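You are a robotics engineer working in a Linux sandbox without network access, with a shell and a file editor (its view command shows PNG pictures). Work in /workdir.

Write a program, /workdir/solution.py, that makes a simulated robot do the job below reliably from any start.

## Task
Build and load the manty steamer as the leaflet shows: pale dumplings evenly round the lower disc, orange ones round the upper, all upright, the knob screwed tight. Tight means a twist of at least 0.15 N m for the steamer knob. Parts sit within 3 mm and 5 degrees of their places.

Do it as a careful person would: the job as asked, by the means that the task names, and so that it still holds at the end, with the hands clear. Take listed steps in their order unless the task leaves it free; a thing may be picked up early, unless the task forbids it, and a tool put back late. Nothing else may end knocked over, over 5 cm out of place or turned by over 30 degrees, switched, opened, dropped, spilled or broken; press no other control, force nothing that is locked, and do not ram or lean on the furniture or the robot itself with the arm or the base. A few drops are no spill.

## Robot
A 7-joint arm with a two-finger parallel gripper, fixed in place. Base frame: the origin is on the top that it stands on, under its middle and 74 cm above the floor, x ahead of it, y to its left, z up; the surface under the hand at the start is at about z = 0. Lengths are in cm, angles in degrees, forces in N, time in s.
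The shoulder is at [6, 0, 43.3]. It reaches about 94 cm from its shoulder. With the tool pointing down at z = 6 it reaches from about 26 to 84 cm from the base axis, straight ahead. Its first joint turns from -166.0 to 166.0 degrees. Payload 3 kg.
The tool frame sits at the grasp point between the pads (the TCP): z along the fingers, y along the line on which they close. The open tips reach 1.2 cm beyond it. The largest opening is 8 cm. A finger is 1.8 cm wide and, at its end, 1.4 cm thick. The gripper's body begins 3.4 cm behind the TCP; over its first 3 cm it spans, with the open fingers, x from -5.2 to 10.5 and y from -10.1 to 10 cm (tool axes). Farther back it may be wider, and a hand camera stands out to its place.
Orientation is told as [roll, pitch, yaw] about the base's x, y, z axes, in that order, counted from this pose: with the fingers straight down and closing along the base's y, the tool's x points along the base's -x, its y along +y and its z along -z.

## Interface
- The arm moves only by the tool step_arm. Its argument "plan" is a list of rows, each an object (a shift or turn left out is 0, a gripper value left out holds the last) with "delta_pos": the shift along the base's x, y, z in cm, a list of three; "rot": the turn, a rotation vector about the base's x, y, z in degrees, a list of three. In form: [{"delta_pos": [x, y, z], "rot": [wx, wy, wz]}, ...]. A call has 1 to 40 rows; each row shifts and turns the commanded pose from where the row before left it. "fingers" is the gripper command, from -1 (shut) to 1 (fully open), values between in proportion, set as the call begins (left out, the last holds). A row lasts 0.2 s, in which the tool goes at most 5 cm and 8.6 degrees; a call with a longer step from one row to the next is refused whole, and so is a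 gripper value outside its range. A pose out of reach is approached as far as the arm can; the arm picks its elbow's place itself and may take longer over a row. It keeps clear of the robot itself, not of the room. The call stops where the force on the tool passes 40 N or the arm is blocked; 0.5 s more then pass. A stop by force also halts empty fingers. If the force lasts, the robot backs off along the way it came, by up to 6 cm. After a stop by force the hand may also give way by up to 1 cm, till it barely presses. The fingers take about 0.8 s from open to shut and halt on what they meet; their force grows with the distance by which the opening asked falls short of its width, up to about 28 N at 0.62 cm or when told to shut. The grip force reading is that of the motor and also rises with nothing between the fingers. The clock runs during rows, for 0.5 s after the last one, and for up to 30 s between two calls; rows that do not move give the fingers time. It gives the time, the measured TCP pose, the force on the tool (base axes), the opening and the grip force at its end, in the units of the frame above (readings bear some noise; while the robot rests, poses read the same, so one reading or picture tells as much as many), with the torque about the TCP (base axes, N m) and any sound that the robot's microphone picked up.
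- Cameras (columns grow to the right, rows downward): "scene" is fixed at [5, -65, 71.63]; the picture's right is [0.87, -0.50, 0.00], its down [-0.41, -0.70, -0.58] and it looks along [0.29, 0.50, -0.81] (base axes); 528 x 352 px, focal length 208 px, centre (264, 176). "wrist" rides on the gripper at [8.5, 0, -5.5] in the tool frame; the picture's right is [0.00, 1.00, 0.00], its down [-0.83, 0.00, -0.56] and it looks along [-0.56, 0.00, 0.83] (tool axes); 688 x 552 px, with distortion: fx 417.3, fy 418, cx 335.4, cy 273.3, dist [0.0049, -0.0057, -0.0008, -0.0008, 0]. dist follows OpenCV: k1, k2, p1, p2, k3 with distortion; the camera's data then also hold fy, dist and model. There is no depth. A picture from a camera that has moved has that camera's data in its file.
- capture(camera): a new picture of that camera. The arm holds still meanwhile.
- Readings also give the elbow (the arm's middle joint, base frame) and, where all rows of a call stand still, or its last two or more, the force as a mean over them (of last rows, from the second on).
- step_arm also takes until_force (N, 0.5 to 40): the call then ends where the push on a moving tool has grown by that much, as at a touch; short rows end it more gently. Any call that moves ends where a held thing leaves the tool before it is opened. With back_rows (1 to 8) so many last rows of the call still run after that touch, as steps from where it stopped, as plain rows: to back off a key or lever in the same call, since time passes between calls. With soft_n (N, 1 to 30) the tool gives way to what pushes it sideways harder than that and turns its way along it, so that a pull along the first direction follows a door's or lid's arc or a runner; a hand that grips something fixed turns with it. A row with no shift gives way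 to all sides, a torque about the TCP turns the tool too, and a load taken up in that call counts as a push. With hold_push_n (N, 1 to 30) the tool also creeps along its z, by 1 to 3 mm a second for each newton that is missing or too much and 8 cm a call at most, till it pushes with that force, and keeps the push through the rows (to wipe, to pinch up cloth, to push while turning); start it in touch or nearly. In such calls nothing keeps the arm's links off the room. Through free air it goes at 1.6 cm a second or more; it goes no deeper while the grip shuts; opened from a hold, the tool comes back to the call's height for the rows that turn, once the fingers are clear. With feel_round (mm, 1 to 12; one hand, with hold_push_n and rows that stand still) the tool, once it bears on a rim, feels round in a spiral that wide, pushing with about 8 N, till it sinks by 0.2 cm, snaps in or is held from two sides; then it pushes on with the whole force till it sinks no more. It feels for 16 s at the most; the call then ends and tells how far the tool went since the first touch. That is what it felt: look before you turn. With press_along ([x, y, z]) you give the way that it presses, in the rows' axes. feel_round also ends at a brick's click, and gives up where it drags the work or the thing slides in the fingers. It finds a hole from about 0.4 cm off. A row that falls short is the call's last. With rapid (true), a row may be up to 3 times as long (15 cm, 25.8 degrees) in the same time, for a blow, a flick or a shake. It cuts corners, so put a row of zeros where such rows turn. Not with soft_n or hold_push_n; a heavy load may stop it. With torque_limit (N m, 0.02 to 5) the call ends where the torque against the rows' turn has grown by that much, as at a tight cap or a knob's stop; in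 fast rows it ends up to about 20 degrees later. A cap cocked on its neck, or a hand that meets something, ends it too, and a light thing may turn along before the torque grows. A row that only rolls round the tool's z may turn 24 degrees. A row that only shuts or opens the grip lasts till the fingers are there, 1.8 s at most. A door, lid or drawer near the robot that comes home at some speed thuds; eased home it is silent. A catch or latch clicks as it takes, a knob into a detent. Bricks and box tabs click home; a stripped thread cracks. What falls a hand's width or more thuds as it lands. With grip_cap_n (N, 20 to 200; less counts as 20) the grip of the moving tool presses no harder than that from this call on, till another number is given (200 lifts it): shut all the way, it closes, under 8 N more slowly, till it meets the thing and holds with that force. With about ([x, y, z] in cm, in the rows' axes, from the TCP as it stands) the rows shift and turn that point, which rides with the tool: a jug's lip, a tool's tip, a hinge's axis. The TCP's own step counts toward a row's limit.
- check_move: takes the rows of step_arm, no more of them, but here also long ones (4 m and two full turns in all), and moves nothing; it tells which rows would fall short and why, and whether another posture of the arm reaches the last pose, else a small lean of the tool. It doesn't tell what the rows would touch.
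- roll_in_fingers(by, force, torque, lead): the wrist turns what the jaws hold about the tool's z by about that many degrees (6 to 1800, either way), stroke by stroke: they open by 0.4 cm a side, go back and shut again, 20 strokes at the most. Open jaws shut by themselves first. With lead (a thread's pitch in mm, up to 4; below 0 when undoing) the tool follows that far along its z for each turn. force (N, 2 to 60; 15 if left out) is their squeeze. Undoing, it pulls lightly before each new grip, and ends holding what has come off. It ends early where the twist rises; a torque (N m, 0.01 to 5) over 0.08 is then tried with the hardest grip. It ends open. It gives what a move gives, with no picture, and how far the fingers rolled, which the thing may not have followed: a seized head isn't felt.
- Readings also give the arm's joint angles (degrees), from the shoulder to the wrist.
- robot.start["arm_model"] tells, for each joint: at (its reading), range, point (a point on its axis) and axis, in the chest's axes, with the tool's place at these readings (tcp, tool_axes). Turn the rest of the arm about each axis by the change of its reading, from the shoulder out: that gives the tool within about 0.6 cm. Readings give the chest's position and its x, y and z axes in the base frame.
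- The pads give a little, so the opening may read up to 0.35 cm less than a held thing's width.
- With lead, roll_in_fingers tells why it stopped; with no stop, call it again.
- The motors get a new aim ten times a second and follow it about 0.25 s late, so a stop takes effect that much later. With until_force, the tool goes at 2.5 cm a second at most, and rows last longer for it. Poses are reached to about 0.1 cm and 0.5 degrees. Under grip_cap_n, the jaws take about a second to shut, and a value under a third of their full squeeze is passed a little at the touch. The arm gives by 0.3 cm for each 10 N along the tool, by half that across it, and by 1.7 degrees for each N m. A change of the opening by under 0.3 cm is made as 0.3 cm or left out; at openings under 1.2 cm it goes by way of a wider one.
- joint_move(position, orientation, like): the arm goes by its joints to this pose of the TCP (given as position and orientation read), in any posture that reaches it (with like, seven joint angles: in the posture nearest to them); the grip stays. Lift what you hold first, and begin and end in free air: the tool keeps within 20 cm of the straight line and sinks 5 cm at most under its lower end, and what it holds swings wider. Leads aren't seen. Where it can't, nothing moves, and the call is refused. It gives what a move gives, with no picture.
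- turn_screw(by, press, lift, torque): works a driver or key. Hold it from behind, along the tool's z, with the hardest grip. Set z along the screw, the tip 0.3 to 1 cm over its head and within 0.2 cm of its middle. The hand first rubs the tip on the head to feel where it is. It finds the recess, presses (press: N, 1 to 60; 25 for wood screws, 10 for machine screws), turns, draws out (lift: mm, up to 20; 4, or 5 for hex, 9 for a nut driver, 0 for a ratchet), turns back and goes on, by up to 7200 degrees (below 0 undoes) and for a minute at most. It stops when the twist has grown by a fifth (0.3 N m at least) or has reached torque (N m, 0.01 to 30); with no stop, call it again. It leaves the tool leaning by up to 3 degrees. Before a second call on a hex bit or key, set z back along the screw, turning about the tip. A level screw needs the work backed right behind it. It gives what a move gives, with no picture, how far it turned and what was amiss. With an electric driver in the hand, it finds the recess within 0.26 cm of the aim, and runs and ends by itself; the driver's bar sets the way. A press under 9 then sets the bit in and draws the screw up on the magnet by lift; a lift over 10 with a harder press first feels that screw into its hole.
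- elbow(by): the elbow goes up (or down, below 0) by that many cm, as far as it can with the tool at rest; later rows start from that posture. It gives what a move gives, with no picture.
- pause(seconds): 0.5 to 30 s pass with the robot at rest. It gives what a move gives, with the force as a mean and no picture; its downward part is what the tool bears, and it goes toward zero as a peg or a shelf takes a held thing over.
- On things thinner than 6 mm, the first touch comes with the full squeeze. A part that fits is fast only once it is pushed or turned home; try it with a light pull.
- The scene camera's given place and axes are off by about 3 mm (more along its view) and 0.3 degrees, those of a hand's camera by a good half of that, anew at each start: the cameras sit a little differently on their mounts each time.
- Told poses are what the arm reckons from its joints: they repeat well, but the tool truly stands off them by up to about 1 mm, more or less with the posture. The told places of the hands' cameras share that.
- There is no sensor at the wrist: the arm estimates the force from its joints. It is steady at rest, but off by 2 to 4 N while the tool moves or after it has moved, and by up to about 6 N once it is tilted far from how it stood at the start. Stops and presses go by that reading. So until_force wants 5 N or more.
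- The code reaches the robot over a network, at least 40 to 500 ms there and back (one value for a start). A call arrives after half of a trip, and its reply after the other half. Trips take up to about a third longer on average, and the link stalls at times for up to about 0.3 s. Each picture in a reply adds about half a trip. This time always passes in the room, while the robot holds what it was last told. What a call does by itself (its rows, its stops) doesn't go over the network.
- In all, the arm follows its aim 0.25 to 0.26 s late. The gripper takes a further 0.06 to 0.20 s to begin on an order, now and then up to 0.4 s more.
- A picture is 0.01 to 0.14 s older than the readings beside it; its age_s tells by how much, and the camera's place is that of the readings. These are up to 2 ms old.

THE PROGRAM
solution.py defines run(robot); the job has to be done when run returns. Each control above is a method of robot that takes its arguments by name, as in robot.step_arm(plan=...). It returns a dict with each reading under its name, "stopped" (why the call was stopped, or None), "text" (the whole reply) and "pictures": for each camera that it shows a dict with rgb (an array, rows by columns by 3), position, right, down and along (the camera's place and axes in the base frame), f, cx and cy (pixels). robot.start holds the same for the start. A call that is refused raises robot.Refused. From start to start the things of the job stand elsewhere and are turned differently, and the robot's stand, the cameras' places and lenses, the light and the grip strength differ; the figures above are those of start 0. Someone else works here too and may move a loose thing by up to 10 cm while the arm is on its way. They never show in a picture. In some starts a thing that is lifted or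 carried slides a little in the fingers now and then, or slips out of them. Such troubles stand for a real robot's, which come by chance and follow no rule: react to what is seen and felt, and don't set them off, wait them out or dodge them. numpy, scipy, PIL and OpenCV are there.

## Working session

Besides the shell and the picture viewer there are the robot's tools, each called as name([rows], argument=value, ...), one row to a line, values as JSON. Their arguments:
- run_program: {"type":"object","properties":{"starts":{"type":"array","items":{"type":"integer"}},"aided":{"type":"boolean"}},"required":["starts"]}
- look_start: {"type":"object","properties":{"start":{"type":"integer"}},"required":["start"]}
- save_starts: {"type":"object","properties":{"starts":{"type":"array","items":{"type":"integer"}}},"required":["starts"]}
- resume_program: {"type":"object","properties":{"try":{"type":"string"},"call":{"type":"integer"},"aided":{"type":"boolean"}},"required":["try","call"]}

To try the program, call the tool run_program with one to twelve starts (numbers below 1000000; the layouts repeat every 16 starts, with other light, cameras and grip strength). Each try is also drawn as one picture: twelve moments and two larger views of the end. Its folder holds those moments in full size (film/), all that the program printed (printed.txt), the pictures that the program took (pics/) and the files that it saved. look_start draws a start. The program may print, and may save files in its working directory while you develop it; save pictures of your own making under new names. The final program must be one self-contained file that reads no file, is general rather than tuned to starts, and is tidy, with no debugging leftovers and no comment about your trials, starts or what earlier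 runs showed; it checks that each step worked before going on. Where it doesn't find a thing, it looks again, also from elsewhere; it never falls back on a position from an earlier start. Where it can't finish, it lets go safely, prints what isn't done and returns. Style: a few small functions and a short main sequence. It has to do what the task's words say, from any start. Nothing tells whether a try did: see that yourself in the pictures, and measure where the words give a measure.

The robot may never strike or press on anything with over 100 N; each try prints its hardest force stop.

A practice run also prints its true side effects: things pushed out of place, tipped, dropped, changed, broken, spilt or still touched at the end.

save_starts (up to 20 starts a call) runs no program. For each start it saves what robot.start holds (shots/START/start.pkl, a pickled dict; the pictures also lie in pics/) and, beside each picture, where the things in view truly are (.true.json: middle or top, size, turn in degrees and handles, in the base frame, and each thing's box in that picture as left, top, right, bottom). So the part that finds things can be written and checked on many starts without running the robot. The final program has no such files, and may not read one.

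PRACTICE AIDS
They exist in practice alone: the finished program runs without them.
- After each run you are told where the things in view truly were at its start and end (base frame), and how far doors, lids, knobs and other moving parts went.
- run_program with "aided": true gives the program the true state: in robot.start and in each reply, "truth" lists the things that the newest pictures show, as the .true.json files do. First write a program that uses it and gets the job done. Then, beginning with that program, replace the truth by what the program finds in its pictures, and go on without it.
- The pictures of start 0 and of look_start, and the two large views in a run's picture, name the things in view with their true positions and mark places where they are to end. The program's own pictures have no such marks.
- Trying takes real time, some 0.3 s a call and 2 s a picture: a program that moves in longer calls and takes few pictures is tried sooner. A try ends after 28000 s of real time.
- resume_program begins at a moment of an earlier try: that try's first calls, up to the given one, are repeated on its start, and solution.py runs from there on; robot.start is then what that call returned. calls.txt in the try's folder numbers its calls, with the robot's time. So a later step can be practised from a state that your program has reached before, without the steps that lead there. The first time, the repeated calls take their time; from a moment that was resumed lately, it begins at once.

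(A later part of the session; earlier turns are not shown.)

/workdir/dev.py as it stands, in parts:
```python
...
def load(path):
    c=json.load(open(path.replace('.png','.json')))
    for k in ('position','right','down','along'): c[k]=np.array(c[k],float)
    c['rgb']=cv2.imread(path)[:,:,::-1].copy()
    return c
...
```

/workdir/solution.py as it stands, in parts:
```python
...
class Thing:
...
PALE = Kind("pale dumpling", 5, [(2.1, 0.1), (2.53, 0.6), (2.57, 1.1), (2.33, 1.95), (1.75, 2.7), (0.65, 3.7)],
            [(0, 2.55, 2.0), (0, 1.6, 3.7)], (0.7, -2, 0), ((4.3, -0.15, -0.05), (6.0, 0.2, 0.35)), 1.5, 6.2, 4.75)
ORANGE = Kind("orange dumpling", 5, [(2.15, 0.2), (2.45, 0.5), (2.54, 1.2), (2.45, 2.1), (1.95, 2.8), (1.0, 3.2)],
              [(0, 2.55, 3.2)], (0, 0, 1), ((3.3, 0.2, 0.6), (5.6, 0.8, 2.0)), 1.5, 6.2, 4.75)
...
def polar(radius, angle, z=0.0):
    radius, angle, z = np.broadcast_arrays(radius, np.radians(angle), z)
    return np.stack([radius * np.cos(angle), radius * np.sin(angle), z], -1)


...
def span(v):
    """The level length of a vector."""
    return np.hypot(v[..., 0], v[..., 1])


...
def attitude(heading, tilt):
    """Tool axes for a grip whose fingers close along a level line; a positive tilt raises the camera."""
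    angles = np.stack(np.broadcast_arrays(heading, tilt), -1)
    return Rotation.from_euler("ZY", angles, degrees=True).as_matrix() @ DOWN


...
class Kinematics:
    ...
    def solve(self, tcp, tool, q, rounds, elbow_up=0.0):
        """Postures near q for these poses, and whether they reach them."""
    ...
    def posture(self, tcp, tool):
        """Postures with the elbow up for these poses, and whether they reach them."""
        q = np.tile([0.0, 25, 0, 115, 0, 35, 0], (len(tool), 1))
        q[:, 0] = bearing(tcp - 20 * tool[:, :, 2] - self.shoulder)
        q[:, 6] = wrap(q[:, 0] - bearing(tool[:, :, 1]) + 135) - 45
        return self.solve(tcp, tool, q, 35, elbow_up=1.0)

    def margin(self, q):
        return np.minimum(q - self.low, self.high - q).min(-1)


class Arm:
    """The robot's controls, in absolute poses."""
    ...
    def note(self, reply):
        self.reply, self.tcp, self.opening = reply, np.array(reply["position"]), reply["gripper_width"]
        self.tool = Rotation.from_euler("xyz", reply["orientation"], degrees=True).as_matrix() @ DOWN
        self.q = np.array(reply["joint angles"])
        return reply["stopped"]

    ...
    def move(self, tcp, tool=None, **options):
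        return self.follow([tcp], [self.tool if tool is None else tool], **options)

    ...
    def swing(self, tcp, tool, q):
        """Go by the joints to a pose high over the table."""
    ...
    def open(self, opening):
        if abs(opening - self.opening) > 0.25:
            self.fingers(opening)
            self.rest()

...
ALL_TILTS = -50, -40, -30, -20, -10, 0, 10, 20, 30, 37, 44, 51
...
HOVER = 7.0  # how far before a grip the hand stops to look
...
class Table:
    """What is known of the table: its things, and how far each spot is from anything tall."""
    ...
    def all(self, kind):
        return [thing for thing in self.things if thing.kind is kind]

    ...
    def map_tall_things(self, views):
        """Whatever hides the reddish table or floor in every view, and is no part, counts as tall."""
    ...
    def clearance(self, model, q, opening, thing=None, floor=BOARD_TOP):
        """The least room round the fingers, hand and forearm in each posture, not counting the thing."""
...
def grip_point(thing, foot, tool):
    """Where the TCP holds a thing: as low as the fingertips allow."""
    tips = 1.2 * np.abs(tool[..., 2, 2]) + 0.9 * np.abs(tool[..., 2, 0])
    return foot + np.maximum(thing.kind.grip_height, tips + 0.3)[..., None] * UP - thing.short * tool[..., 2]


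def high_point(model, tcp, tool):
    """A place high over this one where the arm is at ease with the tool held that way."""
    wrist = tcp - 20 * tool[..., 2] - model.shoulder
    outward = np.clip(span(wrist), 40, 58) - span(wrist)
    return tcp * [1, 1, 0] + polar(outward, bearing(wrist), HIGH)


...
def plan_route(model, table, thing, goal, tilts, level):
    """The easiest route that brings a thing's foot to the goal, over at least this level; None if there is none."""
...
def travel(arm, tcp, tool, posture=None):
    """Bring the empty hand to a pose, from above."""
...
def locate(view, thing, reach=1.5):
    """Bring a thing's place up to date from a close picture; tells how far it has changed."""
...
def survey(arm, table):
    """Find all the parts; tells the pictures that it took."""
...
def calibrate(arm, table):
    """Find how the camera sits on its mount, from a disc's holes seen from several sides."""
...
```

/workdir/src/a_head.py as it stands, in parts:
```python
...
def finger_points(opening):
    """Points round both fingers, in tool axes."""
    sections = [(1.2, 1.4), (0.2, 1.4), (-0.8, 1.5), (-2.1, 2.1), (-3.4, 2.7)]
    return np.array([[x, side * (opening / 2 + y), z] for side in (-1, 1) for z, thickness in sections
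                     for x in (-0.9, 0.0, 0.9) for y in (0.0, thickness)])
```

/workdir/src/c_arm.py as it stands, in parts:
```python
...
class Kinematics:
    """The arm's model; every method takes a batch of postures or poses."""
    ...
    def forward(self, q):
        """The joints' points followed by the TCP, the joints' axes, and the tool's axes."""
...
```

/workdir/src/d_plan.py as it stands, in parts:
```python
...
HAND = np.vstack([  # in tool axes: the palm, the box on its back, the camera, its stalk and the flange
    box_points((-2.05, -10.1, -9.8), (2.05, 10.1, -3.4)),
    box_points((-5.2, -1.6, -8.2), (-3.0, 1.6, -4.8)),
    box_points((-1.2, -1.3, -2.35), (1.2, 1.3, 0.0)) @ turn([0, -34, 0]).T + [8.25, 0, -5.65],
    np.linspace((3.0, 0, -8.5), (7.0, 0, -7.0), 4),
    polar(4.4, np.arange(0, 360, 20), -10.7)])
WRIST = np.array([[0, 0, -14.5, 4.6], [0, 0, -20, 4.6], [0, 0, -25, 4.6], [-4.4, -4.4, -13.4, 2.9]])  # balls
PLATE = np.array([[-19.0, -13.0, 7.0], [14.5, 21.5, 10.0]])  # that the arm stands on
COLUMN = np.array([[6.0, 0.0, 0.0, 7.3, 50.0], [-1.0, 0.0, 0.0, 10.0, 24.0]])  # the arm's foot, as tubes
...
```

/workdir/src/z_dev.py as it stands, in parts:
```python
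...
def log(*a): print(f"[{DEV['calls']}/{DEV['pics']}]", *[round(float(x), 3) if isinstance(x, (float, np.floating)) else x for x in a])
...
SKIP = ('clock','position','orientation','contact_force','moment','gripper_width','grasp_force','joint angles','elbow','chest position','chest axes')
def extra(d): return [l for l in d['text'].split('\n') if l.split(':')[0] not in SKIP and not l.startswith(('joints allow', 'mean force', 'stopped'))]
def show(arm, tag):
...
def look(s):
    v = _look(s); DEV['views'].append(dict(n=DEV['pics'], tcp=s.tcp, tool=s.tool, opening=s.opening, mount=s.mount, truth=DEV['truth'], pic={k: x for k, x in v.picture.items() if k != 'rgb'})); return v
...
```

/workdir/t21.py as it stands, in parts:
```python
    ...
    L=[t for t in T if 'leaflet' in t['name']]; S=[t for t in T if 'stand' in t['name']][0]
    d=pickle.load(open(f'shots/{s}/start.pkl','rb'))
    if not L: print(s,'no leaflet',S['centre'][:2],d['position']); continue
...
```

```bash
cd /workdir && sed -i "s/if l.split(':')\[0\] not in SKIP and not l.startswith(('joints allow', 'mean force', 'stopped'))/if l.split(':')[0] not in SKIP and not l.startswith(('joints allow', 'mean force', 'stopped', 'stops so far'))/" src/z_dev.py && cat > exp2.py <<'EOF'
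def setup(robot):
    arm, table = Arm(robot), Table()
    views = survey(arm, table); table.map_tall_things(views); calibrate(arm, table)
    return arm, table
def _run(robot):
    arm, table = setup(robot)
    rng = np.random.default_rng(int(arm.tcp[0] * 1000) % 1000)
    def cmd(w, cap=20, plan=[{}]):
        arm.note(robot.r.step_arm(plan=plan, fingers=w / 4 - 1, grip_cap_n=cap)); return (arm.opening, arm.reply['grasp_force'])
    def by(d): return cmd(arm.opening - d)
    def rest():
        arm.note(robot.r.step_arm(plan=[{}])); return (arm.opening, arm.reply['grasp_force'])
    S = {
        'P': lambda: [cmd(5.15), by(0.2)],
        'Q': lambda: [cmd(5.15), by(0.2), rest(), by(0.2)],
        'R': lambda: [cmd(5.3), by(0.22), rest(), by(0.22)],
        'D': lambda: [cmd(5.15), cmd(4.8)],
        'S': lambda: [cmd(5.25), cmd(4.75)],
        'T': lambda: [cmd(5.15), by(0.13)],
        'U': lambda: [cmd(5.15), by(0.27)],
    }
    for thing in table.all(PALE) + table.all(ORANGE):
        if not 24 < span(thing.at) < 80: continue
        route = plan_route(arm.model, table, thing, thing.at + [.1, 0, 0], (-20, -10, 0, 10, 20, 30, 40), 5)
        if route is None: continue
        tool = route.take
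        arm.open(6.2)
        travel(arm, grip_point(thing, thing.at, tool) - HOVER * tool[:, 2], tool, route.posture)
        need = True
        for k in rng.permutation(list(S)):
            if need:
                arm.move(grip_point(thing, thing.at, tool) - HOVER * tool[:, 2], tool)
                try: locate(arm.look(), thing)
                except Setback: break
                grip = grip_point(thing, thing.at, tool)
                arm.move(grip, tool, speed=1); arm.move(grip, tool)
            r = S[k]()
            for _ in range(3):
                if r[-1][1] > 7 or r[-1][0] < 4.4: break
                r.append(rest())
            need = max(f for _, f in r) > 3.5 or min(w for w, _ in r) < 4.45
            log('TRY', k, thing.kind.name[:4], int(need), *r)
            cmd(6.2); rest()
        arm.move(arm.tcp - HOVER * tool[:, 2], tool)
EOF
cat src/[a-z]_*.py exp2.py > solution.py; python -c "
import json;d=json.load(open('shots/2/pics/000_wrist.true.json')) ;print(d if not isinstance(d,list) else d[:2])" 2>&1 | cut -c1-700
```

```text
{'time_s': 0.0, 'things': [{'name': 'steamer stand', 'centre': [52.9, 26.9, 7.4], 'size': [16.0, 16.0, 14.8], 'yaw': 31.0, 'tilt': 0, 'foot_top_z': [0.0, 14.8], 'box': [474, 4, 682, 197]}, {'name': 'steamer disc', 'centre': [24.0, 28.4, 2.8], 'size': [20.0, 20.0, 5.6], 'yaw': 19.0, 'tilt': 0, 'foot_top_z': [0.0, 5.6]}, {'name': 'meat dumpling', 'centre': [18.1, -0.1, 3.1], 'size': [5.1, 5.1, 3.7], 'yaw': -2.0, 'tilt': 0, 'foot_top_z': [1.2, 4.9]}, {'name': 'meat dumpling', 'centre': [26.7, -0.6, 3.1], 'size': [5.1, 5.1, 3.7], 'yaw': 48.0, 'tilt': 0, 'foot_top_z': [1.2, 4.9]}, {'name': 'meat dumpling', 'centre': [35.4, -0.7, 3.1], 'size': [5.1, 5.1, 3.7], 'yaw': 98.0, 'tilt': 0, 'foot_top_z':
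```

run_program(starts=[2,7,10], aided=true)

```text
start 2: the program ran to its end; ended at 354 s after 291 calls; force stops 0; side effects: none; picture: runs/025_start2/film.png
truly, at the start (base frame, cm): steamer stand middle [52.9, 26.9, 7.4], turned 31.0 degrees; steamer disc middle [24.0, 28.4, 2.8], turned 19.0 degrees; meat dumpling middle [18.1, -0.1, 3.1], turned -2.0 degrees; meat dumpling middle [26.7, -0.6, 3.1], turned 48.0 degrees; meat dumpling middle [35.4, -0.7, 3.1], turned 98.0 degrees; meat dumpling middle [22.7, 6.8, 3.1], turned 148.0 degrees; meat dumpling middle [31.4, 6.4, 3.1], turned -162.0 degrees; steamer disc middle [77.0, 37.2, 2.8], turned 2.0 degrees; pumpkin dumpling middle [73.8, 3.0, 2.8], turned 21.0 degrees; pumpkin dumpling middle [81.9, 5.9, 2.8], turned 71.0 degrees; pumpkin dumpling middle [89.9, 9.2, 2.8], turned 121.0 degrees; pumpkin dumpling middle [75.3, 11.2, 2.8], turned 171.0 degrees; pumpkin dumpling middle [83.5, 14.2, 2.8], turned -139.0 degrees; steamer knob middle [48.5, 7.3, 1.9], turned -30.0 degrees; meat dumpling board middle [26.9, 3.0, 0.6], turned -2.0 degrees; pumpkin dumpling board middle [80.6, 9.2, 0.6], turned 21.0 degrees
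truly, at the end (base frame, cm): steamer stand middle [52.9, 26.9, 7.4], turned 31.0 degrees; steamer disc middle [24.0, 28.4, 2.8], turned 19.0 degrees; meat dumpling middle [18.1, -0.1, 3.1], turned -2.0 degrees; meat dumpling middle [26.7, -0.6, 3.1], turned 48.0 degrees; meat dumpling middle [32.7, 0.7, 3.1], turned 97.0 degrees; meat dumpling middle [22.7, 6.8, 3.1], turned 148.0 degrees; meat dumpling middle [31.3, 6.4, 3.1], turned -162.0 degrees; steamer disc middle [77.0, 37.2, 2.8], turned 2.0 degrees; pumpkin dumpling middle [73.7, 3.0, 2.8], turned 23.0 degrees; pumpkin dumpling middle [81.9, 5.9, 2.8], turned 71.0 degrees; pumpkin dumpling middle [89.9, 9.2, 2.8], turned 121.0 degrees; pumpkin dumpling middle [75.2, 11.1, 2.8], turned 173.0 degrees; pumpkin dumpling middle [83.5, 14.2, 2.8], turned -139.0 degrees; steamer knob middle [48.5, 7.3, 1.9], turned -30.0 degrees; pumpkin dumpling board middle [80.6, 9.2, 0.6], turned 21.0 degrees

start 7: the program ran to its end; ended at 600 s after 541 calls; force stops 0; side effects: none; picture: runs/025_start7/film.png
truly, at the start (base frame, cm): steamer stand middle [41.2, -3.6, 7.4], turned -140.0 degrees; steamer disc middle [68.3, 2.5, 2.8], turned -134.0 degrees; meat dumpling middle [56.9, 27.6, 3.1], turned -148.0 degrees; meat dumpling middle [49.5, 23.2, 3.1], turned -98.0 degrees; meat dumpling middle [42.3, 18.4, 3.1], turned -48.0 degrees; meat dumpling middle [57.0, 19.3, 3.1], turned 2.0 degrees; meat dumpling middle [49.6, 14.8, 3.1], turned 52.0 degrees; steamer disc middle [34.2, -27.9, 2.8], turned -135.0 degrees; pumpkin dumpling middle [14.5, -14.8, 2.8], turned -133.0 degrees; pumpkin dumpling middle [8.6, -21.0, 2.8], turned -83.0 degrees; pumpkin dumpling middle [2.9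, -27.6, 2.8], turned -33.0 degrees; pumpkin dumpling middle [16.9, -22.7, 2.8], turned 17.0 degrees; pumpkin dumpling middle [10.9, -29.1, 2.8], turned 67.0 degrees; steamer knob middle [27.5, 9.1, 1.9], turned -148.0 degrees; steamer leaflet middle [65.2, -32.2, 13.3], turned -134.0 degrees; meat dumpling board middle [51.4, 20.2, 0.6], turned -148.0 degrees
truly, at the end (base frame, cm): steamer stand middle [41.2, -3.6, 7.4], turned -140.0 degrees; steamer disc middle [68.3, 2.5, 2.8], turned -134.0 degrees; meat dumpling middle [56.9, 27.6, 3.1], turned -148.0 degrees; meat dumpling middle [49.4, 23.3, 3.1], turned -98.0 degrees; meat dumpling middle [42.3, 18.4, 3.1], turned -49.0 degrees; meat dumpling middle [57.0, 19.3, 3.1], turned 2.0 degrees; meat dumpling middle [49.6, 14.8, 3.1], turned 52.0 degrees; steamer disc middle [34.2, -27.9, 2.8], turned -135.0 degrees; pumpkin dumpling middle [14.5, -14.8, 2.8], turned -133.0 degrees; pumpkin dumpling middle [8.6, -21.0, 2.8], turned -83.0 degrees; pumpkin dumpling middle [2.9, -27.6, 2.8], turned -30.0 degrees; pumpkin dumpling middle [16.8, -22.7, 2.8], turned 15.0 degrees; pumpkin dumpling middle [11.0, -29.0, 2.8], turned 71.0 degrees; steamer knob middle [27.5, 9.1, 1.9], turned -148.0 degrees; pumpkin dumpling board middle [11.2, -23.4, 0.6], turned -133.0 degrees

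start 10: the program ran to its end; ended at 744 s after 540 calls; force stops 0; side effects: none; picture: runs/025_start10/film.png
truly, at the start (base frame, cm): steamer stand middle [36.2, 11.6, 7.4], turned -117.0 degrees; steamer disc middle [41.5, 39.9, 2.8], turned -82.0 degrees; meat dumpling middle [14.2, 50.2, 3.1], turned -88.0 degrees; meat dumpling middle [14.3, 41.6, 3.1], turned -38.0 degrees; meat dumpling middle [15.0, 33.0, 3.1], turned 12.0 degrees; meat dumpling middle [21.4, 46.2, 3.1], turned 62.0 degrees; meat dumpling middle [21.7, 37.5, 3.1], turned 112.0 degrees; steamer disc middle [46.5, -13.7, 2.8], turned -86.0 degrees; pumpkin dumpling middle [21.0, -8.7, 2.8], turned -102.0 degrees; pumpkin dumpling middle [19.0, -17.1, 2.8], turned -52.0 degrees; pumpkin dumpling middle [17.5, -25.6, 2.8], turned -2.0 degrees; pumpkin dumpling middle [27.1, -14.4, 2.8], turned 48.0 degrees; pumpkin dumpling middle [25.2, -22.9, 2.8], turned 98.0 degrees; steamer knob middle [17.7, 9.5, 1.9], turned -119.0 degrees; steamer leaflet middle [69.2, 13.0, 13.3], turned -90.0 degrees
truly, at the end (base frame, cm): steamer stand middle [36.2, 11.6, 7.4], turned -117.0 degrees; steamer disc middle [41.5, 39.9, 2.8], turned -82.0 degrees; meat dumpling middle [14.2, 50.2, 3.1], turned -87.0 degrees; meat dumpling middle [15.3, 38.8, 3.1], turned -39.0 degrees; meat dumpling middle [15.0, 32.9, 3.1], turned 12.0 degrees; meat dumpling middle [21.4, 46.3, 3.1], turned 62.0 degrees; meat dumpling middle [21.7, 37.6, 3.1], turned 113.0 degrees; steamer disc middle [46.5, -13.7, 2.8], turned -86.0 degrees; pumpkin dumpling middle [21.0, -8.7, 2.8], turned -102.0 degrees; pumpkin dumpling middle [19.0, -17.1, 2.8], turned -53.0 degrees; pumpkin dumpling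 middle [17.6, -25.7, 2.8], turned -5.0 degrees; pumpkin dumpling middle [27.1, -14.4, 2.8], turned 45.0 degrees; pumpkin dumpling middle [25.2, -22.9, 2.8], turned 100.0 degrees; steamer knob middle [17.7, 9.5, 1.9], turned -119.0 degrees; pumpkin dumpling board middle [22.6, -17.8, 0.6], turned -102.0 degrees
```

```bash
cd /workdir && for k in P Q R D S T U; do echo "== $k"; for s in 2 7 10; do grep -h "TRY $k" runs/025_start$s/printed.txt | sed "s/^\[[0-9/]*\] TRY ./$s/; s/[(),]//g" | cut -c1-130; done; done; grep -h "EXC\|Setback" -A3 runs/025_start*/printed.txt | head -10
```

```text
== P
2 pale 0 5.13 0.1 4.89 0.6 4.89 0.9 4.89 0.5 4.89 0.6
2 pale 0 5.13 0.0 4.86 1.2 4.86 1.2 4.86 1.0 4.86 0.7
2 oran 0 5.13 0.1 4.89 1.0 4.89 1.1 4.89 0.5 4.89 0.1
2 oran 0 5.16 0.0 4.94 1.5 4.94 1.3 4.94 1.7 4.94 1.6
7 pale 0 5.18 0.1 4.88 0.8 4.92 0.5 4.92 0.3 4.92 0.1
7 pale 0 5.14 0.1 4.88 1.1 4.88 0.6 4.88 0.5 4.88 0.7
7 pale 0 5.14 0.0 4.88 0.5 4.88 1.1 4.88 0.8 4.88 1.2
7 pale 0 5.14 0.0 4.88 0.4 4.88 0.6 4.88 0.2 4.88 0.0
7 pale 0 5.11 0.1 4.85 0.3 4.85 0.6 4.85 0.8 4.85 0.5
7 oran 0 5.14 0.0 4.88 1.0 4.88 0.3 4.88 0.6 4.88 1.3
7 oran 0 5.18 0.1 4.88 0.4 4.88 0.8 4.88 1.0 4.88 0.9
7 oran 0 5.14 0.1 4.88 1.1 4.88 0.6 4.88 1.1 4.88 1.4
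10 pale 0 5.14 0.0 4.84 0.9 4.84 0.1 4.84 0.1 4.84 0.5
10 pale 0 5.14 0.0 4.85 0.5 4.85 1.1 4.85 0.8 4.85 0.0
10 pale 0 5.15 0.0 4.86 0.8 4.86 0.4 4.86 0.1 4.86 0.2
10 pale 0 5.15 0.0 4.98 0.0 4.99 0.6 4.99 0.5 4.99 0.3
10 oran 0 5.15 0.1 4.88 1.0 4.88 0.7 4.88 0.9 4.88 0.8
10 oran 0 5.1 0.1 4.85 1.6 4.84 1.5 4.84 1.7 4.84 1.0
10 oran 0 5.15 0.1 4.88 1.3 4.88 0.9 4.88 0.4 4.88 1.5
10 oran 0 5.1 0.0 4.82 0.6 4.82 1.4 4.82 0.3 4.82 0.8
== Q
2 pale 0 5.18 0.0 4.94 0.7 4.91 1.0 4.7 2.5 4.7 1.1 4.7 1.5 4.7 1.4
2 pale 0 5.13 0.1 4.86 0.9 4.86 1.1 4.64 1.6 4.64 2.0 4.64 1.2 4.64 2.5
2 oran 0 5.13 0.0 4.89 1.4 4.89 1.5 4.7 2.1 4.67 1.3 4.67 1.8 4.67 1.6
2 oran 0 5.16 0.1 4.94 1.6 4.91 1.1 4.7 1.8 4.7 1.9 4.7 0.9 4.7 1.5
7 pale 0 5.14 0.0 4.88 0.8 4.85 0.4 4.62 1.0 4.62 1.4 4.62 1.4 4.62 1.0
7 pale 1 5.22 0.1 4.92 0.6 4.92 0.3 4.33 0.5
7 pale 0 5.18 0.1 4.92 0.8 4.92 0.4 4.7 0.1 4.77 1.3 4.74 1.6 4.74 1.2
7 pale 1 5.14 0.1 4.88 0.5 4.88 1.0 4.11 10.0
7 pale 0 5.18 0.1 4.92 0.0 4.88 0.1 4.66 2.0 4.66 1.0 4.66 1.5 4.66 1.2
7 oran 0 5.14 0.0 4.88 0.6 4.88 0.8 4.66 1.6 4.62 1.2 4.62 1.4 4.62 1.0
7 oran 1 5.18 0.0 4.85 1.4 4.96 0.7 4.18 9.2
7 oran 0 5.14 0.0 4.88 1.5 4.88 1.4 4.66 1.4 4.66 1.7 4.66 0.9 4.66 0.8
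10 pale 0 5.14 0.0 4.86 0.5 4.86 0.8 4.58 1.4 4.58 1.5 4.58 1.7 4.58 1.4
10 pale 0 5.11 0.0 4.82 1.0 4.82 0.7 4.57 1.8 4.57 1.3 4.57 1.6 4.57 1.4
10 pale 0 5.2 0.1 4.9 0.6 4.9 0.1 4.64 1.1 4.63 1.3 4.63 1.0 4.63 1.5
10 pale 1 5.18 0.0 4.91 0.5 4.9 0.5 4.48 3.9 4.44 3.2 4.7 1.8 4.7 1.6
10 oran 0 5.14 0.0 4.85 1.0 4.85 1.3 4.6 1.8 4.6 2.2 4.6 2.3 4.6 1.6
10 oran 0 5.14 0.1 4.88 1.6 4.88 1.2 4.64 1.9 4.62 1.1 4.62 1.6 4.62 1.6
10 oran 1 5.12 0.1 4.84 1.1 4.85 1.6 3.97 11.4
10 oran 0 5.18 0.2 4.92 0.8 4.91 0.8 4.66 1.4 4.66 1.5 4.66 1.4 4.66 1.2
== R
2 pale 0 5.35 0.0 5.05 0.4 5.05 0.0 4.83 1.7 4.81 0.9 4.81 1.5 4.81 1.2
2 pale 0 5.35 0.1 5.05 0.6 5.05 0.4 4.81 1.4 4.81 1.1 4.81 1.0 4.81 0.5
2 oran 0 5.29 0.0 5.02 1.0 5.02 1.0 4.81 1.6 4.78 1.4 4.75 0.8 4.78 1.8
2 oran 0 5.27 0.0 5.0 1.1 5.0 0.4 4.78 1.8 4.75 0.9 4.75 1.5 4.75 1.7
7 pale 0 5.48 0.1 5.18 0.0 5.18 0.0 4.88 0.5 4.88 0.0 4.88 0.4 4.88 0.1
7 pale 0 5.29 0.0 5.03 0.5 5.0 0.2 4.77 1.5 4.77 0.9 4.77 1.2 4.77 0.9
7 pale 0 5.22 0.1 4.92 1.1 4.92 0.6 4.66 1.2 4.66 1.3 4.66 1.5 4.66 1.1
7 pale 0 5.48 0.1 5.48 0.1 5.48 0.0 5.48 0.1 5.48 0.0 5.48 0.0 5.48 0.0
7 pale 0 5.29 0.1 5.0 0.0 5.0 0.0 4.74 0.4 4.74 1.2 4.74 0.3 4.74 1.0
7 oran 0 5.18 0.1 4.92 0.4 4.92 1.1 4.66 1.8 4.66 0.7 4.66 1.2 4.66 1.7
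7 oran 0 5.22 0.1 4.92 0.7 4.92 0.3 4.7 2.6 4.66 1.2 4.66 1.8 4.66 1.1
7 oran 0 5.22 0.1 4.96 1.7 4.96 1.9 4.7 1.0 4.7 0.9 4.7 1.3 4.7 1.4
10 pale 0 5.3 0.0 5.0 0.0 5.0 0.0 4.72 0.5 4.72 1.1 4.72 0.5 4.72 0.4
10 pale 0 5.26 0.0 4.96 0.3 4.96 0.4 4.7 1.1 4.69 1.3 4.69 0.7 4.69 0.9
10 pale 0 5.33 0.1 5.03 0.0 5.03 0.0 4.76 0.9 4.75 0.9 4.75 0.6 4.75 0.1
10 pale 0 5.28 0.0 4.99 0.9 4.99 0.2 4.73 2.0 4.72 1.0 4.73 1.8 4.72 1.7
10 oran 0 5.26 0.0 4.97 0.7 4.97 0.9 4.7 0.7 4.7 1.8 4.7 1.6 4.7 1.3
10 oran 0 5.26 0.2 4.99 1.1 4.98 1.3 4.73 1.2 4.73 1.9 4.73 1.8 4.73 1.5
10 oran 0 5.28 0.1 4.98 0.1 4.98 0.0 4.7 0.9 4.7 1.2 4.7 1.4 4.7 0.8
10 oran 0 5.26 0.0 4.97 0.8 4.97 0.6 4.7 1.5 4.7 1.2 4.7 1.1 4.7 1.2
== D
2 pale 0 5.21 0.1 4.86 1.1 4.86 0.6 4.83 0.9 4.83 1.0
2 pale 0 5.18 0.2 4.83 1.0 4.83 1.2 4.83 0.8 4.83 0.4
2 oran 0 5.21 0.6 4.86 1.3 4.83 1.1 4.83 0.3 4.83 1.0
2 oran 0 5.1 0.0 4.72 1.5 4.7 0.9 4.7 0.9 4.7 1.3
7 pale 0 5.22 0.0 4.85 0.9 4.81 1.0 4.81 0.4 4.81 0.2
7 pale 0 5.14 0.2 4.81 1.4 4.77 0.9 4.77 1.1 4.77 0.7
7 pale 0 5.18 0.0 4.81 0.8 4.81 0.9 4.81 0.9 4.81 0.7
7 pale 0 5.18 0.0 4.77 0.3 4.77 1.0 4.77 0.8 4.77 0.6
7 pale 0 5.14 0.0 4.77 1.2 4.77 1.3 4.77 0.6 4.77 0.6
7 oran 1 5.14 0.2 4.59 3.1 4.92 0.8 4.85 0.0 4.29 12.2
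7 oran 1 5.14 0.0 4.22 10.1
7 oran 0 5.18 0.0 4.81 1.1 4.81 1.2 4.81 0.9 4.81 0.8
10 pale 0 5.18 0.1 4.81 0.8 4.81 0.8 4.81 0.9 4.81 0.8
10 pale 0 5.18 0.0 4.81 1.0 4.81 0.7 4.81 0.8 4.81 0.4
10 pale 0 5.15 0.1 4.78 0.9 4.78 1.2 4.78 0.5 4.78 0.6
10 pale 0 5.12 0.6 4.76 1.1 4.75 1.4 4.75 1.1 4.75 1.1
10 oran 0 5.17 0.1 4.8 1.0 4.8 1.3 4.8 0.2 4.8 1.0
10 oran 0 5.11 0.1 4.85 1.4 4.85 1.8 4.85 1.8 4.85 1.5
10 oran 0 5.16 0.1 4.79 0.6 4.8 1.3 4.8 1.2 4.8 1.1
10 oran 0 5.14 0.1 4.79 1.7 4.79 0.5 4.79 1.3 4.79 0.7
== S
2 pale 0 5.24 0.0 4.78 1.9 4.72 1.5 4.72 1.2 4.72 1.5
2 pale 1 5.27 0.1 4.83 1.5 4.37 11.8
2 oran 1 5.29 0.0 4.67 16.1
2 oran 0 5.24 0.0 4.81 1.2 4.81 1.4 4.81 1.4 4.81 1.6
7 pale 0 5.25 0.0 4.81 1.2 4.77 0.5 4.77 0.9 4.77 0.2
7 pale 0 5.14 0.0 4.81 1.8 4.77 1.4 4.77 0.9 4.77 1.3
7 pale 0 5.25 0.1 4.77 0.7 4.77 0.7 4.77 0.8 4.77 1.3
7 pale 1 5.4 0.1 4.14 9.0
7 pale 1 5.25 0.1 4.81 1.4 4.11 7.6
7 oran 0 5.25 0.0 4.77 1.1 4.77 1.3 4.77 1.0 4.77 1.3
7 oran 0 5.29 0.1 4.74 1.5 4.74 1.2 4.74 1.3 4.74 1.4
7 oran 0 5.22 0.2 4.77 1.1 4.77 0.7 4.77 0.8 4.77 1.6
10 pale 0 5.21 0.0 4.73 0.9 4.73 0.7 4.73 1.0 4.73 1.0
10 pale 0 5.29 0.1 4.66 1.8 4.66 1.1 4.66 1.4 4.66 1.0
10 pale 0 5.27 0.0 4.78 0.1 4.79 0.3 4.79 0.7 4.79 0.4
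10 pale 0 5.22 0.0 4.78 1.4 4.76 0.9 4.76 0.9 4.76 1.0
10 oran 0 5.2 0.1 4.66 1.7 4.66 1.3 4.66 1.6 4.66 1.8
10 oran 0 5.23 0.1 4.78 1.2 4.78 2.0 4.78 1.5 4.78 1.8
10 oran 0 5.22 0.1 4.76 1.5 4.76 1.2 4.76 1.1 4.78 2.0
10 oran 0 5.22 0.1 4.78 1.6 4.75 1.2 4.75 1.3 4.75 1.0
== T
2 pale 0 5.13 0.2 5.02 0.1 5.05 0.0 5.05 0.1 5.05 0.1
2 pale 0 5.16 0.0 5.16 0.1 5.16 0.1 5.16 0.1 5.16 0.1
2 oran 0 5.18 0.0 5.18 0.1 5.18 0.1 5.18 0.1 5.18 0.0
2 oran 0 5.16 0.1 5.16 0.1 5.16 0.0 5.16 0.1 5.16 0.1
7 pale 0 5.18 0.1 5.18 0.1 5.18 0.1 5.18 0.0 5.18 0.1
7 pale 0 5.18 0.1 5.18 0.0 5.18 0.1 5.18 0.0 5.18 0.0
7 pale 0 5.18 0.0 5.18 0.0 5.18 0.1 5.18 0.0 5.18 0.0
7 pale 0 5.14 0.0 5.14 0.0 5.14 0.1 5.14 0.1 5.14 0.2
7 pale 0 5.14 0.1 5.14 0.0 5.14 0.1 5.14 0.0 5.14 0.0
7 oran 0 5.14 0.0 5.14 0.1 5.14 0.0 5.14 0.1 5.14 0.0
7 oran 0 5.14 0.1 5.14 0.1 5.14 0.1 5.14 0.1 5.14 0.1
7 oran 0 5.11 0.1 5.11 0.1 5.11 0.0 5.11 0.0 5.11 0.0
10 pale 0 5.11 0.0 5.11 0.1 5.11 0.0 5.11 0.1 5.11 0.0
10 pale 0 5.14 0.0 5.14 0.0 5.14 0.2 5.14 0.1 5.14 0.0
10 pale 0 5.15 0.0 5.15 0.1 5.15 0.0 5.15 0.1 5.15 0.1
10 pale 0 5.18 0.0 5.18 0.1 5.18 0.0 5.18 0.0 5.18 0.2
10 oran 0 5.17 0.0 5.17 0.1 5.17 0.0 5.17 0.0 5.17 0.0
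10 oran 0 5.12 0.0 5.12 0.0 5.12 0.0 5.12 0.1 5.12 0.2
10 oran 0 5.12 0.1 5.12 0.0 5.12 0.0 5.12 0.1 5.12 0.1
10 oran 0 5.14 0.0 5.14 0.1 5.14 0.0 5.14 0.1 5.14 0.1
== U
2 pale 1 5.13 1.0 4.29 7.7
2 pale 0 5.13 0.0 4.83 1.0 4.83 0.4 4.83 1.0 4.83 0.4
2 oran 0 5.18 0.0 4.94 1.3 4.94 1.3 4.94 1.1 4.94 1.5
2 oran 0 5.18 0.1 4.94 1.0 4.94 1.3 4.97 1.6 4.97 1.8
7 pale 0 5.18 0.1 4.88 0.4 4.88 0.3 4.88 0.2 4.88 0.5
7 pale 0 5.11 0.0 4.88 1.7 4.85 0.8 4.85 1.2 4.85 0.2
7 pale 0 5.18 0.0 4.88 0.5 4.88 0.8 4.88 0.9 4.88 0.2
7 pale 0 5.18 0.0 4.88 0.2 4.88 0.4 4.88 0.3 4.88 0.4
7 pale 0 5.11 0.2 4.85 0.7 4.85 0.4 4.85 0.9 4.85 0.1
7 oran 0 5.22 0.0 4.92 1.2 4.92 0.8 4.92 0.8 4.92 0.9
7 oran 0 5.18 0.0 4.92 1.3 4.92 1.3 4.92 1.3 4.92 0.8
7 oran 0 5.11 0.0 4.88 1.0 4.85 0.8 4.85 0.5 4.88 1.1
10 pale 0 5.12 0.1 4.82 0.5 4.82 0.4 4.82 0.8 4.82 0.5
10 pale 0 5.17 0.0 4.9 0.4 4.88 0.4 4.88 0.4 4.88 0.0
10 pale 0 5.18 0.0 4.9 0.2 4.9 0.0 4.9 0.3 4.9 0.4
10 pale 0 5.16 0.0 4.88 1.3 4.88 0.6 4.88 1.0 4.88 0.2
10 oran 0 5.2 0.1 4.92 0.5 4.92 0.7 4.92 0.9 4.92 0.3
10 oran 0 5.17 0.0 4.9 0.8 4.91 1.1 4.9 1.2 4.9 1.0
10 oran 0 5.2 0.0 4.91 0.1 4.91 0.5 4.91 0.2 4.91 0.3
10 oran 0 5.1 0.1 4.82 0.4 4.82 1.1 4.82 1.2 4.82 1.0
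```

```bash
cd /workdir && cat > exp4.py <<'EOF'
def _run(robot):
    arm, table = Arm(robot), Table()
    model = arm.model
    rng = np.random.default_rng(int(arm.tcp[1] * 1000) % 1000)
    thing = Thing(PALE, np.zeros(3)); out = []
    heading, tilt = (a.ravel() for a in np.meshgrid(np.arange(0, 360, 7.5), ALL_TILTS))
    tools = attitude(heading, tilt)
    while len(out) < 150:
        foot = polar(rng.uniform(15, 30), rng.uniform(-90, 90), 1.2)
        if foot[0] < 15.5 and -15 < foot[1] < 23: continue
        grips = grip_point(thing, foot, tools)
        q, ok = model.posture(grips, tools)
        c = table.clearance(model, q, 6.2)
        good = np.flatnonzero(ok & (c > -1.0) & (c < 5) & (model.margin(q) > 4))
        if not len(good): continue
        for i in rng.choice(good, 3):
            tool, grip = tools[i], grips[i]
            hover = grip - HOVER * tool[:, 2]; high = high_point(model, hover, tool)
            qq = q[i:i + 1]
            for p in np.linspace(hover, high, 6): qq, r = model.solve(p[None], tool[None], qq, 6)
            try: arm.swing(high, tool, qq[0])
            except Setback as e: log('swing', e); continue
            pts = np.vstack([np.linspace(arm.tcp, hover, 5), np.linspace(hover, grip, 4)[1:]])
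            d = robot.r.check_move(plan=[{'delta_pos': s.tolist()} for s in np.diff(pts, axis=0)])
            if len(out) < 2: log(list(d), d['text'])
            out.append(dict(foot=foot, tool=tool, pts=pts, q0=arm.q, q=q[i], c=c[i], text=d['text'], heading=heading[i], tilt=tilt[i]))
    pickle.dump(out, open('probe.pkl', 'wb'))
EOF
cat src/[a-z]_*.py exp4.py > solution.py
```

```text
(no output)
```

run_program(starts=[2,10], aided=true)

```text
start 2: the program ran to its end; ended at 582 s after 305 calls; force stops 0; side effects: none; picture: runs/026_start2/film.png
truly, at the start (base frame, cm): steamer stand middle [52.9, 26.9, 7.4], turned 31.0 degrees; steamer disc middle [24.0, 28.4, 2.8], turned 19.0 degrees; meat dumpling middle [18.1, -0.1, 3.1], turned -2.0 degrees; meat dumpling middle [26.7, -0.6, 3.1], turned 48.0 degrees; meat dumpling middle [35.4, -0.7, 3.1], turned 98.0 degrees; meat dumpling middle [22.7, 6.8, 3.1], turned 148.0 degrees; meat dumpling middle [31.4, 6.4, 3.1], turned -162.0 degrees; steamer disc middle [77.0, 37.2, 2.8], turned 2.0 degrees; pumpkin dumpling middle [73.8, 3.0, 2.8], turned 21.0 degrees; pumpkin dumpling middle [81.9, 5.9, 2.8], turned 71.0 degrees; pumpkin dumpling middle [89.9, 9.2, 2.8], turned 121.0 degrees; pumpkin dumpling middle [75.3, 11.2, 2.8], turned 171.0 degrees; pumpkin dumpling middle [83.5, 14.2, 2.8], turned -139.0 degrees; steamer knob middle [48.5, 7.3, 1.9], turned -30.0 degrees; meat dumpling board middle [26.9, 3.0, 0.6], turned -2.0 degrees; pumpkin dumpling board middle [80.6, 9.2, 0.6], turned 21.0 degrees
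truly, at the end (base frame, cm): steamer stand middle [52.9, 26.9, 7.4], turned 31.0 degrees; steamer disc middle [24.0, 28.4, 2.8], turned 19.0 degrees; meat dumpling middle [18.1, -0.1, 3.1], turned -2.0 degrees; meat dumpling middle [26.7, -0.6, 3.1], turned 48.0 degrees; meat dumpling middle [35.4, -0.7, 3.1], turned 98.0 degrees; meat dumpling middle [22.7, 6.8, 3.1], turned 148.0 degrees; meat dumpling middle [31.4, 6.4, 3.1], turned -162.0 degrees; steamer disc middle [77.0, 37.2, 2.8], turned 2.0 degrees; pumpkin dumpling middle [73.8, 3.0, 2.8], turned 21.0 degrees; pumpkin dumpling middle [81.9, 5.9, 2.8], turned 71.0 degrees; pumpkin dumpling middle [89.9, 9.2, 2.8], turned 121.0 degrees; pumpkin dumpling middle [75.3, 11.2, 2.8], turned 171.0 degrees; pumpkin dumpling middle [83.5, 14.2, 2.8], turned -139.0 degrees; steamer knob middle [48.5, 7.3, 1.9], turned -30.0 degrees

start 10: the program ran to its end; ended at 634 s after 303 calls; force stops 0; side effects: none; picture: runs/026_start10/film.png
truly, at the start (base frame, cm): steamer stand middle [36.2, 11.6, 7.4], turned -117.0 degrees; steamer disc middle [41.5, 39.9, 2.8], turned -82.0 degrees; meat dumpling middle [14.2, 50.2, 3.1], turned -88.0 degrees; meat dumpling middle [14.3, 41.6, 3.1], turned -38.0 degrees; meat dumpling middle [15.0, 33.0, 3.1], turned 12.0 degrees; meat dumpling middle [21.4, 46.2, 3.1], turned 62.0 degrees; meat dumpling middle [21.7, 37.5, 3.1], turned 112.0 degrees; steamer disc middle [46.5, -13.7, 2.8], turned -86.0 degrees; pumpkin dumpling middle [21.0, -8.7, 2.8], turned -102.0 degrees; pumpkin dumpling middle [19.0, -17.1, 2.8], turned -52.0 degrees; pumpkin dumpling middle [17.5, -25.6, 2.8], turned -2.0 degrees; pumpkin dumpling middle [27.1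, -14.4, 2.8], turned 48.0 degrees; pumpkin dumpling middle [25.2, -22.9, 2.8], turned 98.0 degrees; steamer knob middle [17.7, 9.5, 1.9], turned -119.0 degrees; steamer leaflet middle [69.2, 13.0, 13.3], turned -90.0 degrees
truly, at the end (base frame, cm): steamer stand middle [36.2, 11.6, 7.4], turned -117.0 degrees; steamer disc middle [41.5, 39.9, 2.8], turned -82.0 degrees; meat dumpling middle [14.2, 50.2, 3.1], turned -88.0 degrees; meat dumpling middle [14.3, 41.6, 3.1], turned -38.0 degrees; meat dumpling middle [15.0, 33.0, 3.1], turned 12.0 degrees; meat dumpling middle [21.4, 46.2, 3.1], turned 62.0 degrees; meat dumpling middle [21.7, 37.5, 3.1], turned 112.0 degrees; steamer disc middle [46.5, -13.7, 2.8], turned -86.0 degrees; pumpkin dumpling middle [21.0, -8.7, 2.8], turned -102.0 degrees; pumpkin dumpling middle [19.0, -17.1, 2.8], turned -52.0 degrees; pumpkin dumpling middle [17.5, -25.6, 2.8], turned -2.0 degrees; pumpkin dumpling middle [27.1, -14.4, 2.8], turned 48.0 degrees; pumpkin dumpling middle [25.2, -22.9, 2.8], turned 98.0 degrees; steamer knob middle [17.7, 9.5, 1.9], turned -119.0 degrees; pumpkin dumpling board middle [22.6, -17.8, 0.6], turned -102.0 degrees
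```

```bash
cd /workdir && grep -v "^$" runs/026_start2/printed.txt | cut -c1-400 | head -12; python - <<'EOF'
import pickle, numpy as np, collections, re
out = sum([pickle.load(open(f'runs/026_start{s}/probe.pkl','rb')) for s in (2,10)], [])
print(len(out))
print(collections.Counter(re.sub(r'[-0-9.]+','#',o['text'])[:260] for o in out).most_common(8))
EOF
```

```text
[1/0] ['stopped', 'text', 'every row is in reach', 'truth', 'pictures'] every row is in reach
[2/0] ['stopped', 'text', 'every row is in reach', 'truth', 'pictures'] every row is in reach
[121/0] swing it found no way there; nothing moved
302
[('every row is in reach', 169), ("would fall short: row # (row #: the arm would meet the robot's body; short by # cm and # degrees; no clear posture reaches the last pose from here; it does with the tool turned by [#, #, #] degrees about the base axes)", 37), ("would fall short: row #, # (row #: the arm would meet the robot's body; short by # cm and # degrees; no clear posture reaches the last pose from here; it does with the tool turned by [#, #, #] degrees about the base axes)", 28), ("would fall short: row #, #, #, # (row #: the arm would meet the robot's body; short by # cm and # degrees; no clear posture reaches the last pose from here)", 24), ("would fall short: row #, #, # (row #: the arm would meet the robot's body; short by # cm and # degrees; no clear posture reaches the last pose from here; it does with the tool turned by [#, #, #] degrees about the base axes)", 23), ("would fall short: row #, #, #, # (row #: the arm would meet the robot's body; short by # cm and # degrees; no clear posture reaches the last pose from here; it does with the tool turned by [#, #, #] degrees about the base axes)", 15), ('would fall short: row #, #, #, #, # (row #: joint # at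 its end (# is at the shoulder); short by # cm and # degrees; another posture of the arm reaches the last pose)', 1), ("would fall short: row # (row #: the arm would meet the robot's body; short by # cm and # degrees; another posture of the arm reaches the last pose)", 1)]
```

```bash
cd /workdir && cat > t25.py <<'EOF'
import pickle, re, glob, numpy as np
exec(''.join(open(f).read() for f in sorted(glob.glob('src/[a-f]_*.py'))))
np.set_printoptions(precision=1, suppress=True, linewidth=200)
rows = []
for s in (2, 10):
    model = Kinematics(pickle.load(open(f'shots/{s}/start.pkl', 'rb')))
    for o in pickle.load(open(f'runs/026_start{s}/probe.pkl', 'rb')):
        m = re.search(r"row (\d+): the arm would meet the robot's body; short by ([\d.]+) cm", o['text'])
        if not m and 'every row' not in o['text']: continue
        q = o['q0'][None]
        for p in o['pts'][1:]: q, r = model.solve(p[None], o['tool'][None], q, 8)
        joints, axes, tool = model.forward(q)
        P = lambda pts: joints[0, 7] + pts @ tool[0].T
        hand, fing, wr = P(HAND), P(finger_points(8.0)), P(WRIST[:, :3])
        def plate(p): return np.linalg.norm(np.maximum(np.maximum(PLATE[0] - p, p - PLATE[1]), 0), axis=-1)
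        def col(p, k): x, y, _, radius, top = COLUMN[k]; return np.maximum(span(p - [x, y, 0]) - radius, p[..., 2] - top)
        rows.append(dict(bad=bool(m), row=int(m[1]) if m else 0, short=float(m[2]) if m else 0, c=o['c'], foot=o['foot'], h=o['heading'], t=o['tilt'], q=q[0], tcp=joints[0, 7], tool=tool[0], joints=joints[0], text=o['text'],
            f=[plate(hand).min(), plate(fing).min(), (plate(wr) - WRIST[:, 3]).min(), col(hand, 0).min(), col(hand, 1).min(), (col(wr, 0) - WRIST[:, 3]).min(), (col(wr, 1) - WRIST[:, 3]).min()]))
pickle.dump(rows, open('probe_rows.pkl', 'wb'))
for lo in np.arange(-1, 5, .5):
    r = [x for x in rows if lo <= x['c'] < lo + .5]; print(lo, len(r), sum(x['bad'] for x in r))
for x in sorted(rows, key=lambda x: -x['c']):
    if x['bad'] and x['c'] > 1.5: print(round(x['c'], 1), x['row'], x['short'], x['foot'][:2], x['h'], x['t'], np.array(x['f']), x['q'].round())
EOF
python t25.py
```

```text
-1.0 11 11
-0.5 52 22
0.0 104 90
0.5 32 2
1.0 22 2
1.5 31 1
2.0 6 1
2.5 16 1
3.0 14 0
3.5 1 0
4.0 6 0
4.5 4 0
2.5 7 0.7 [20.3  1.4] 352.5 37 [ 2.9  5.6 10.6  2.5  6.8 11.1 15.4] [ -3.  37.   4. 164.   9.  16.  -1.]
2.5 7 0.7 [20.3 -1.4] 15.0 37 [ 2.8  5.  10.3  2.5  6.8 10.8 15.1] [  8.  37.  -7. 164. -15.  16.   2.]
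1.9 6 0.4 [19.9  5.1] 345.0 30 [ 1.9  4.4  9.   2.4  6.   9.2 13.5] [ -8.  39.  15. 168.  20.   3.   1.]
```

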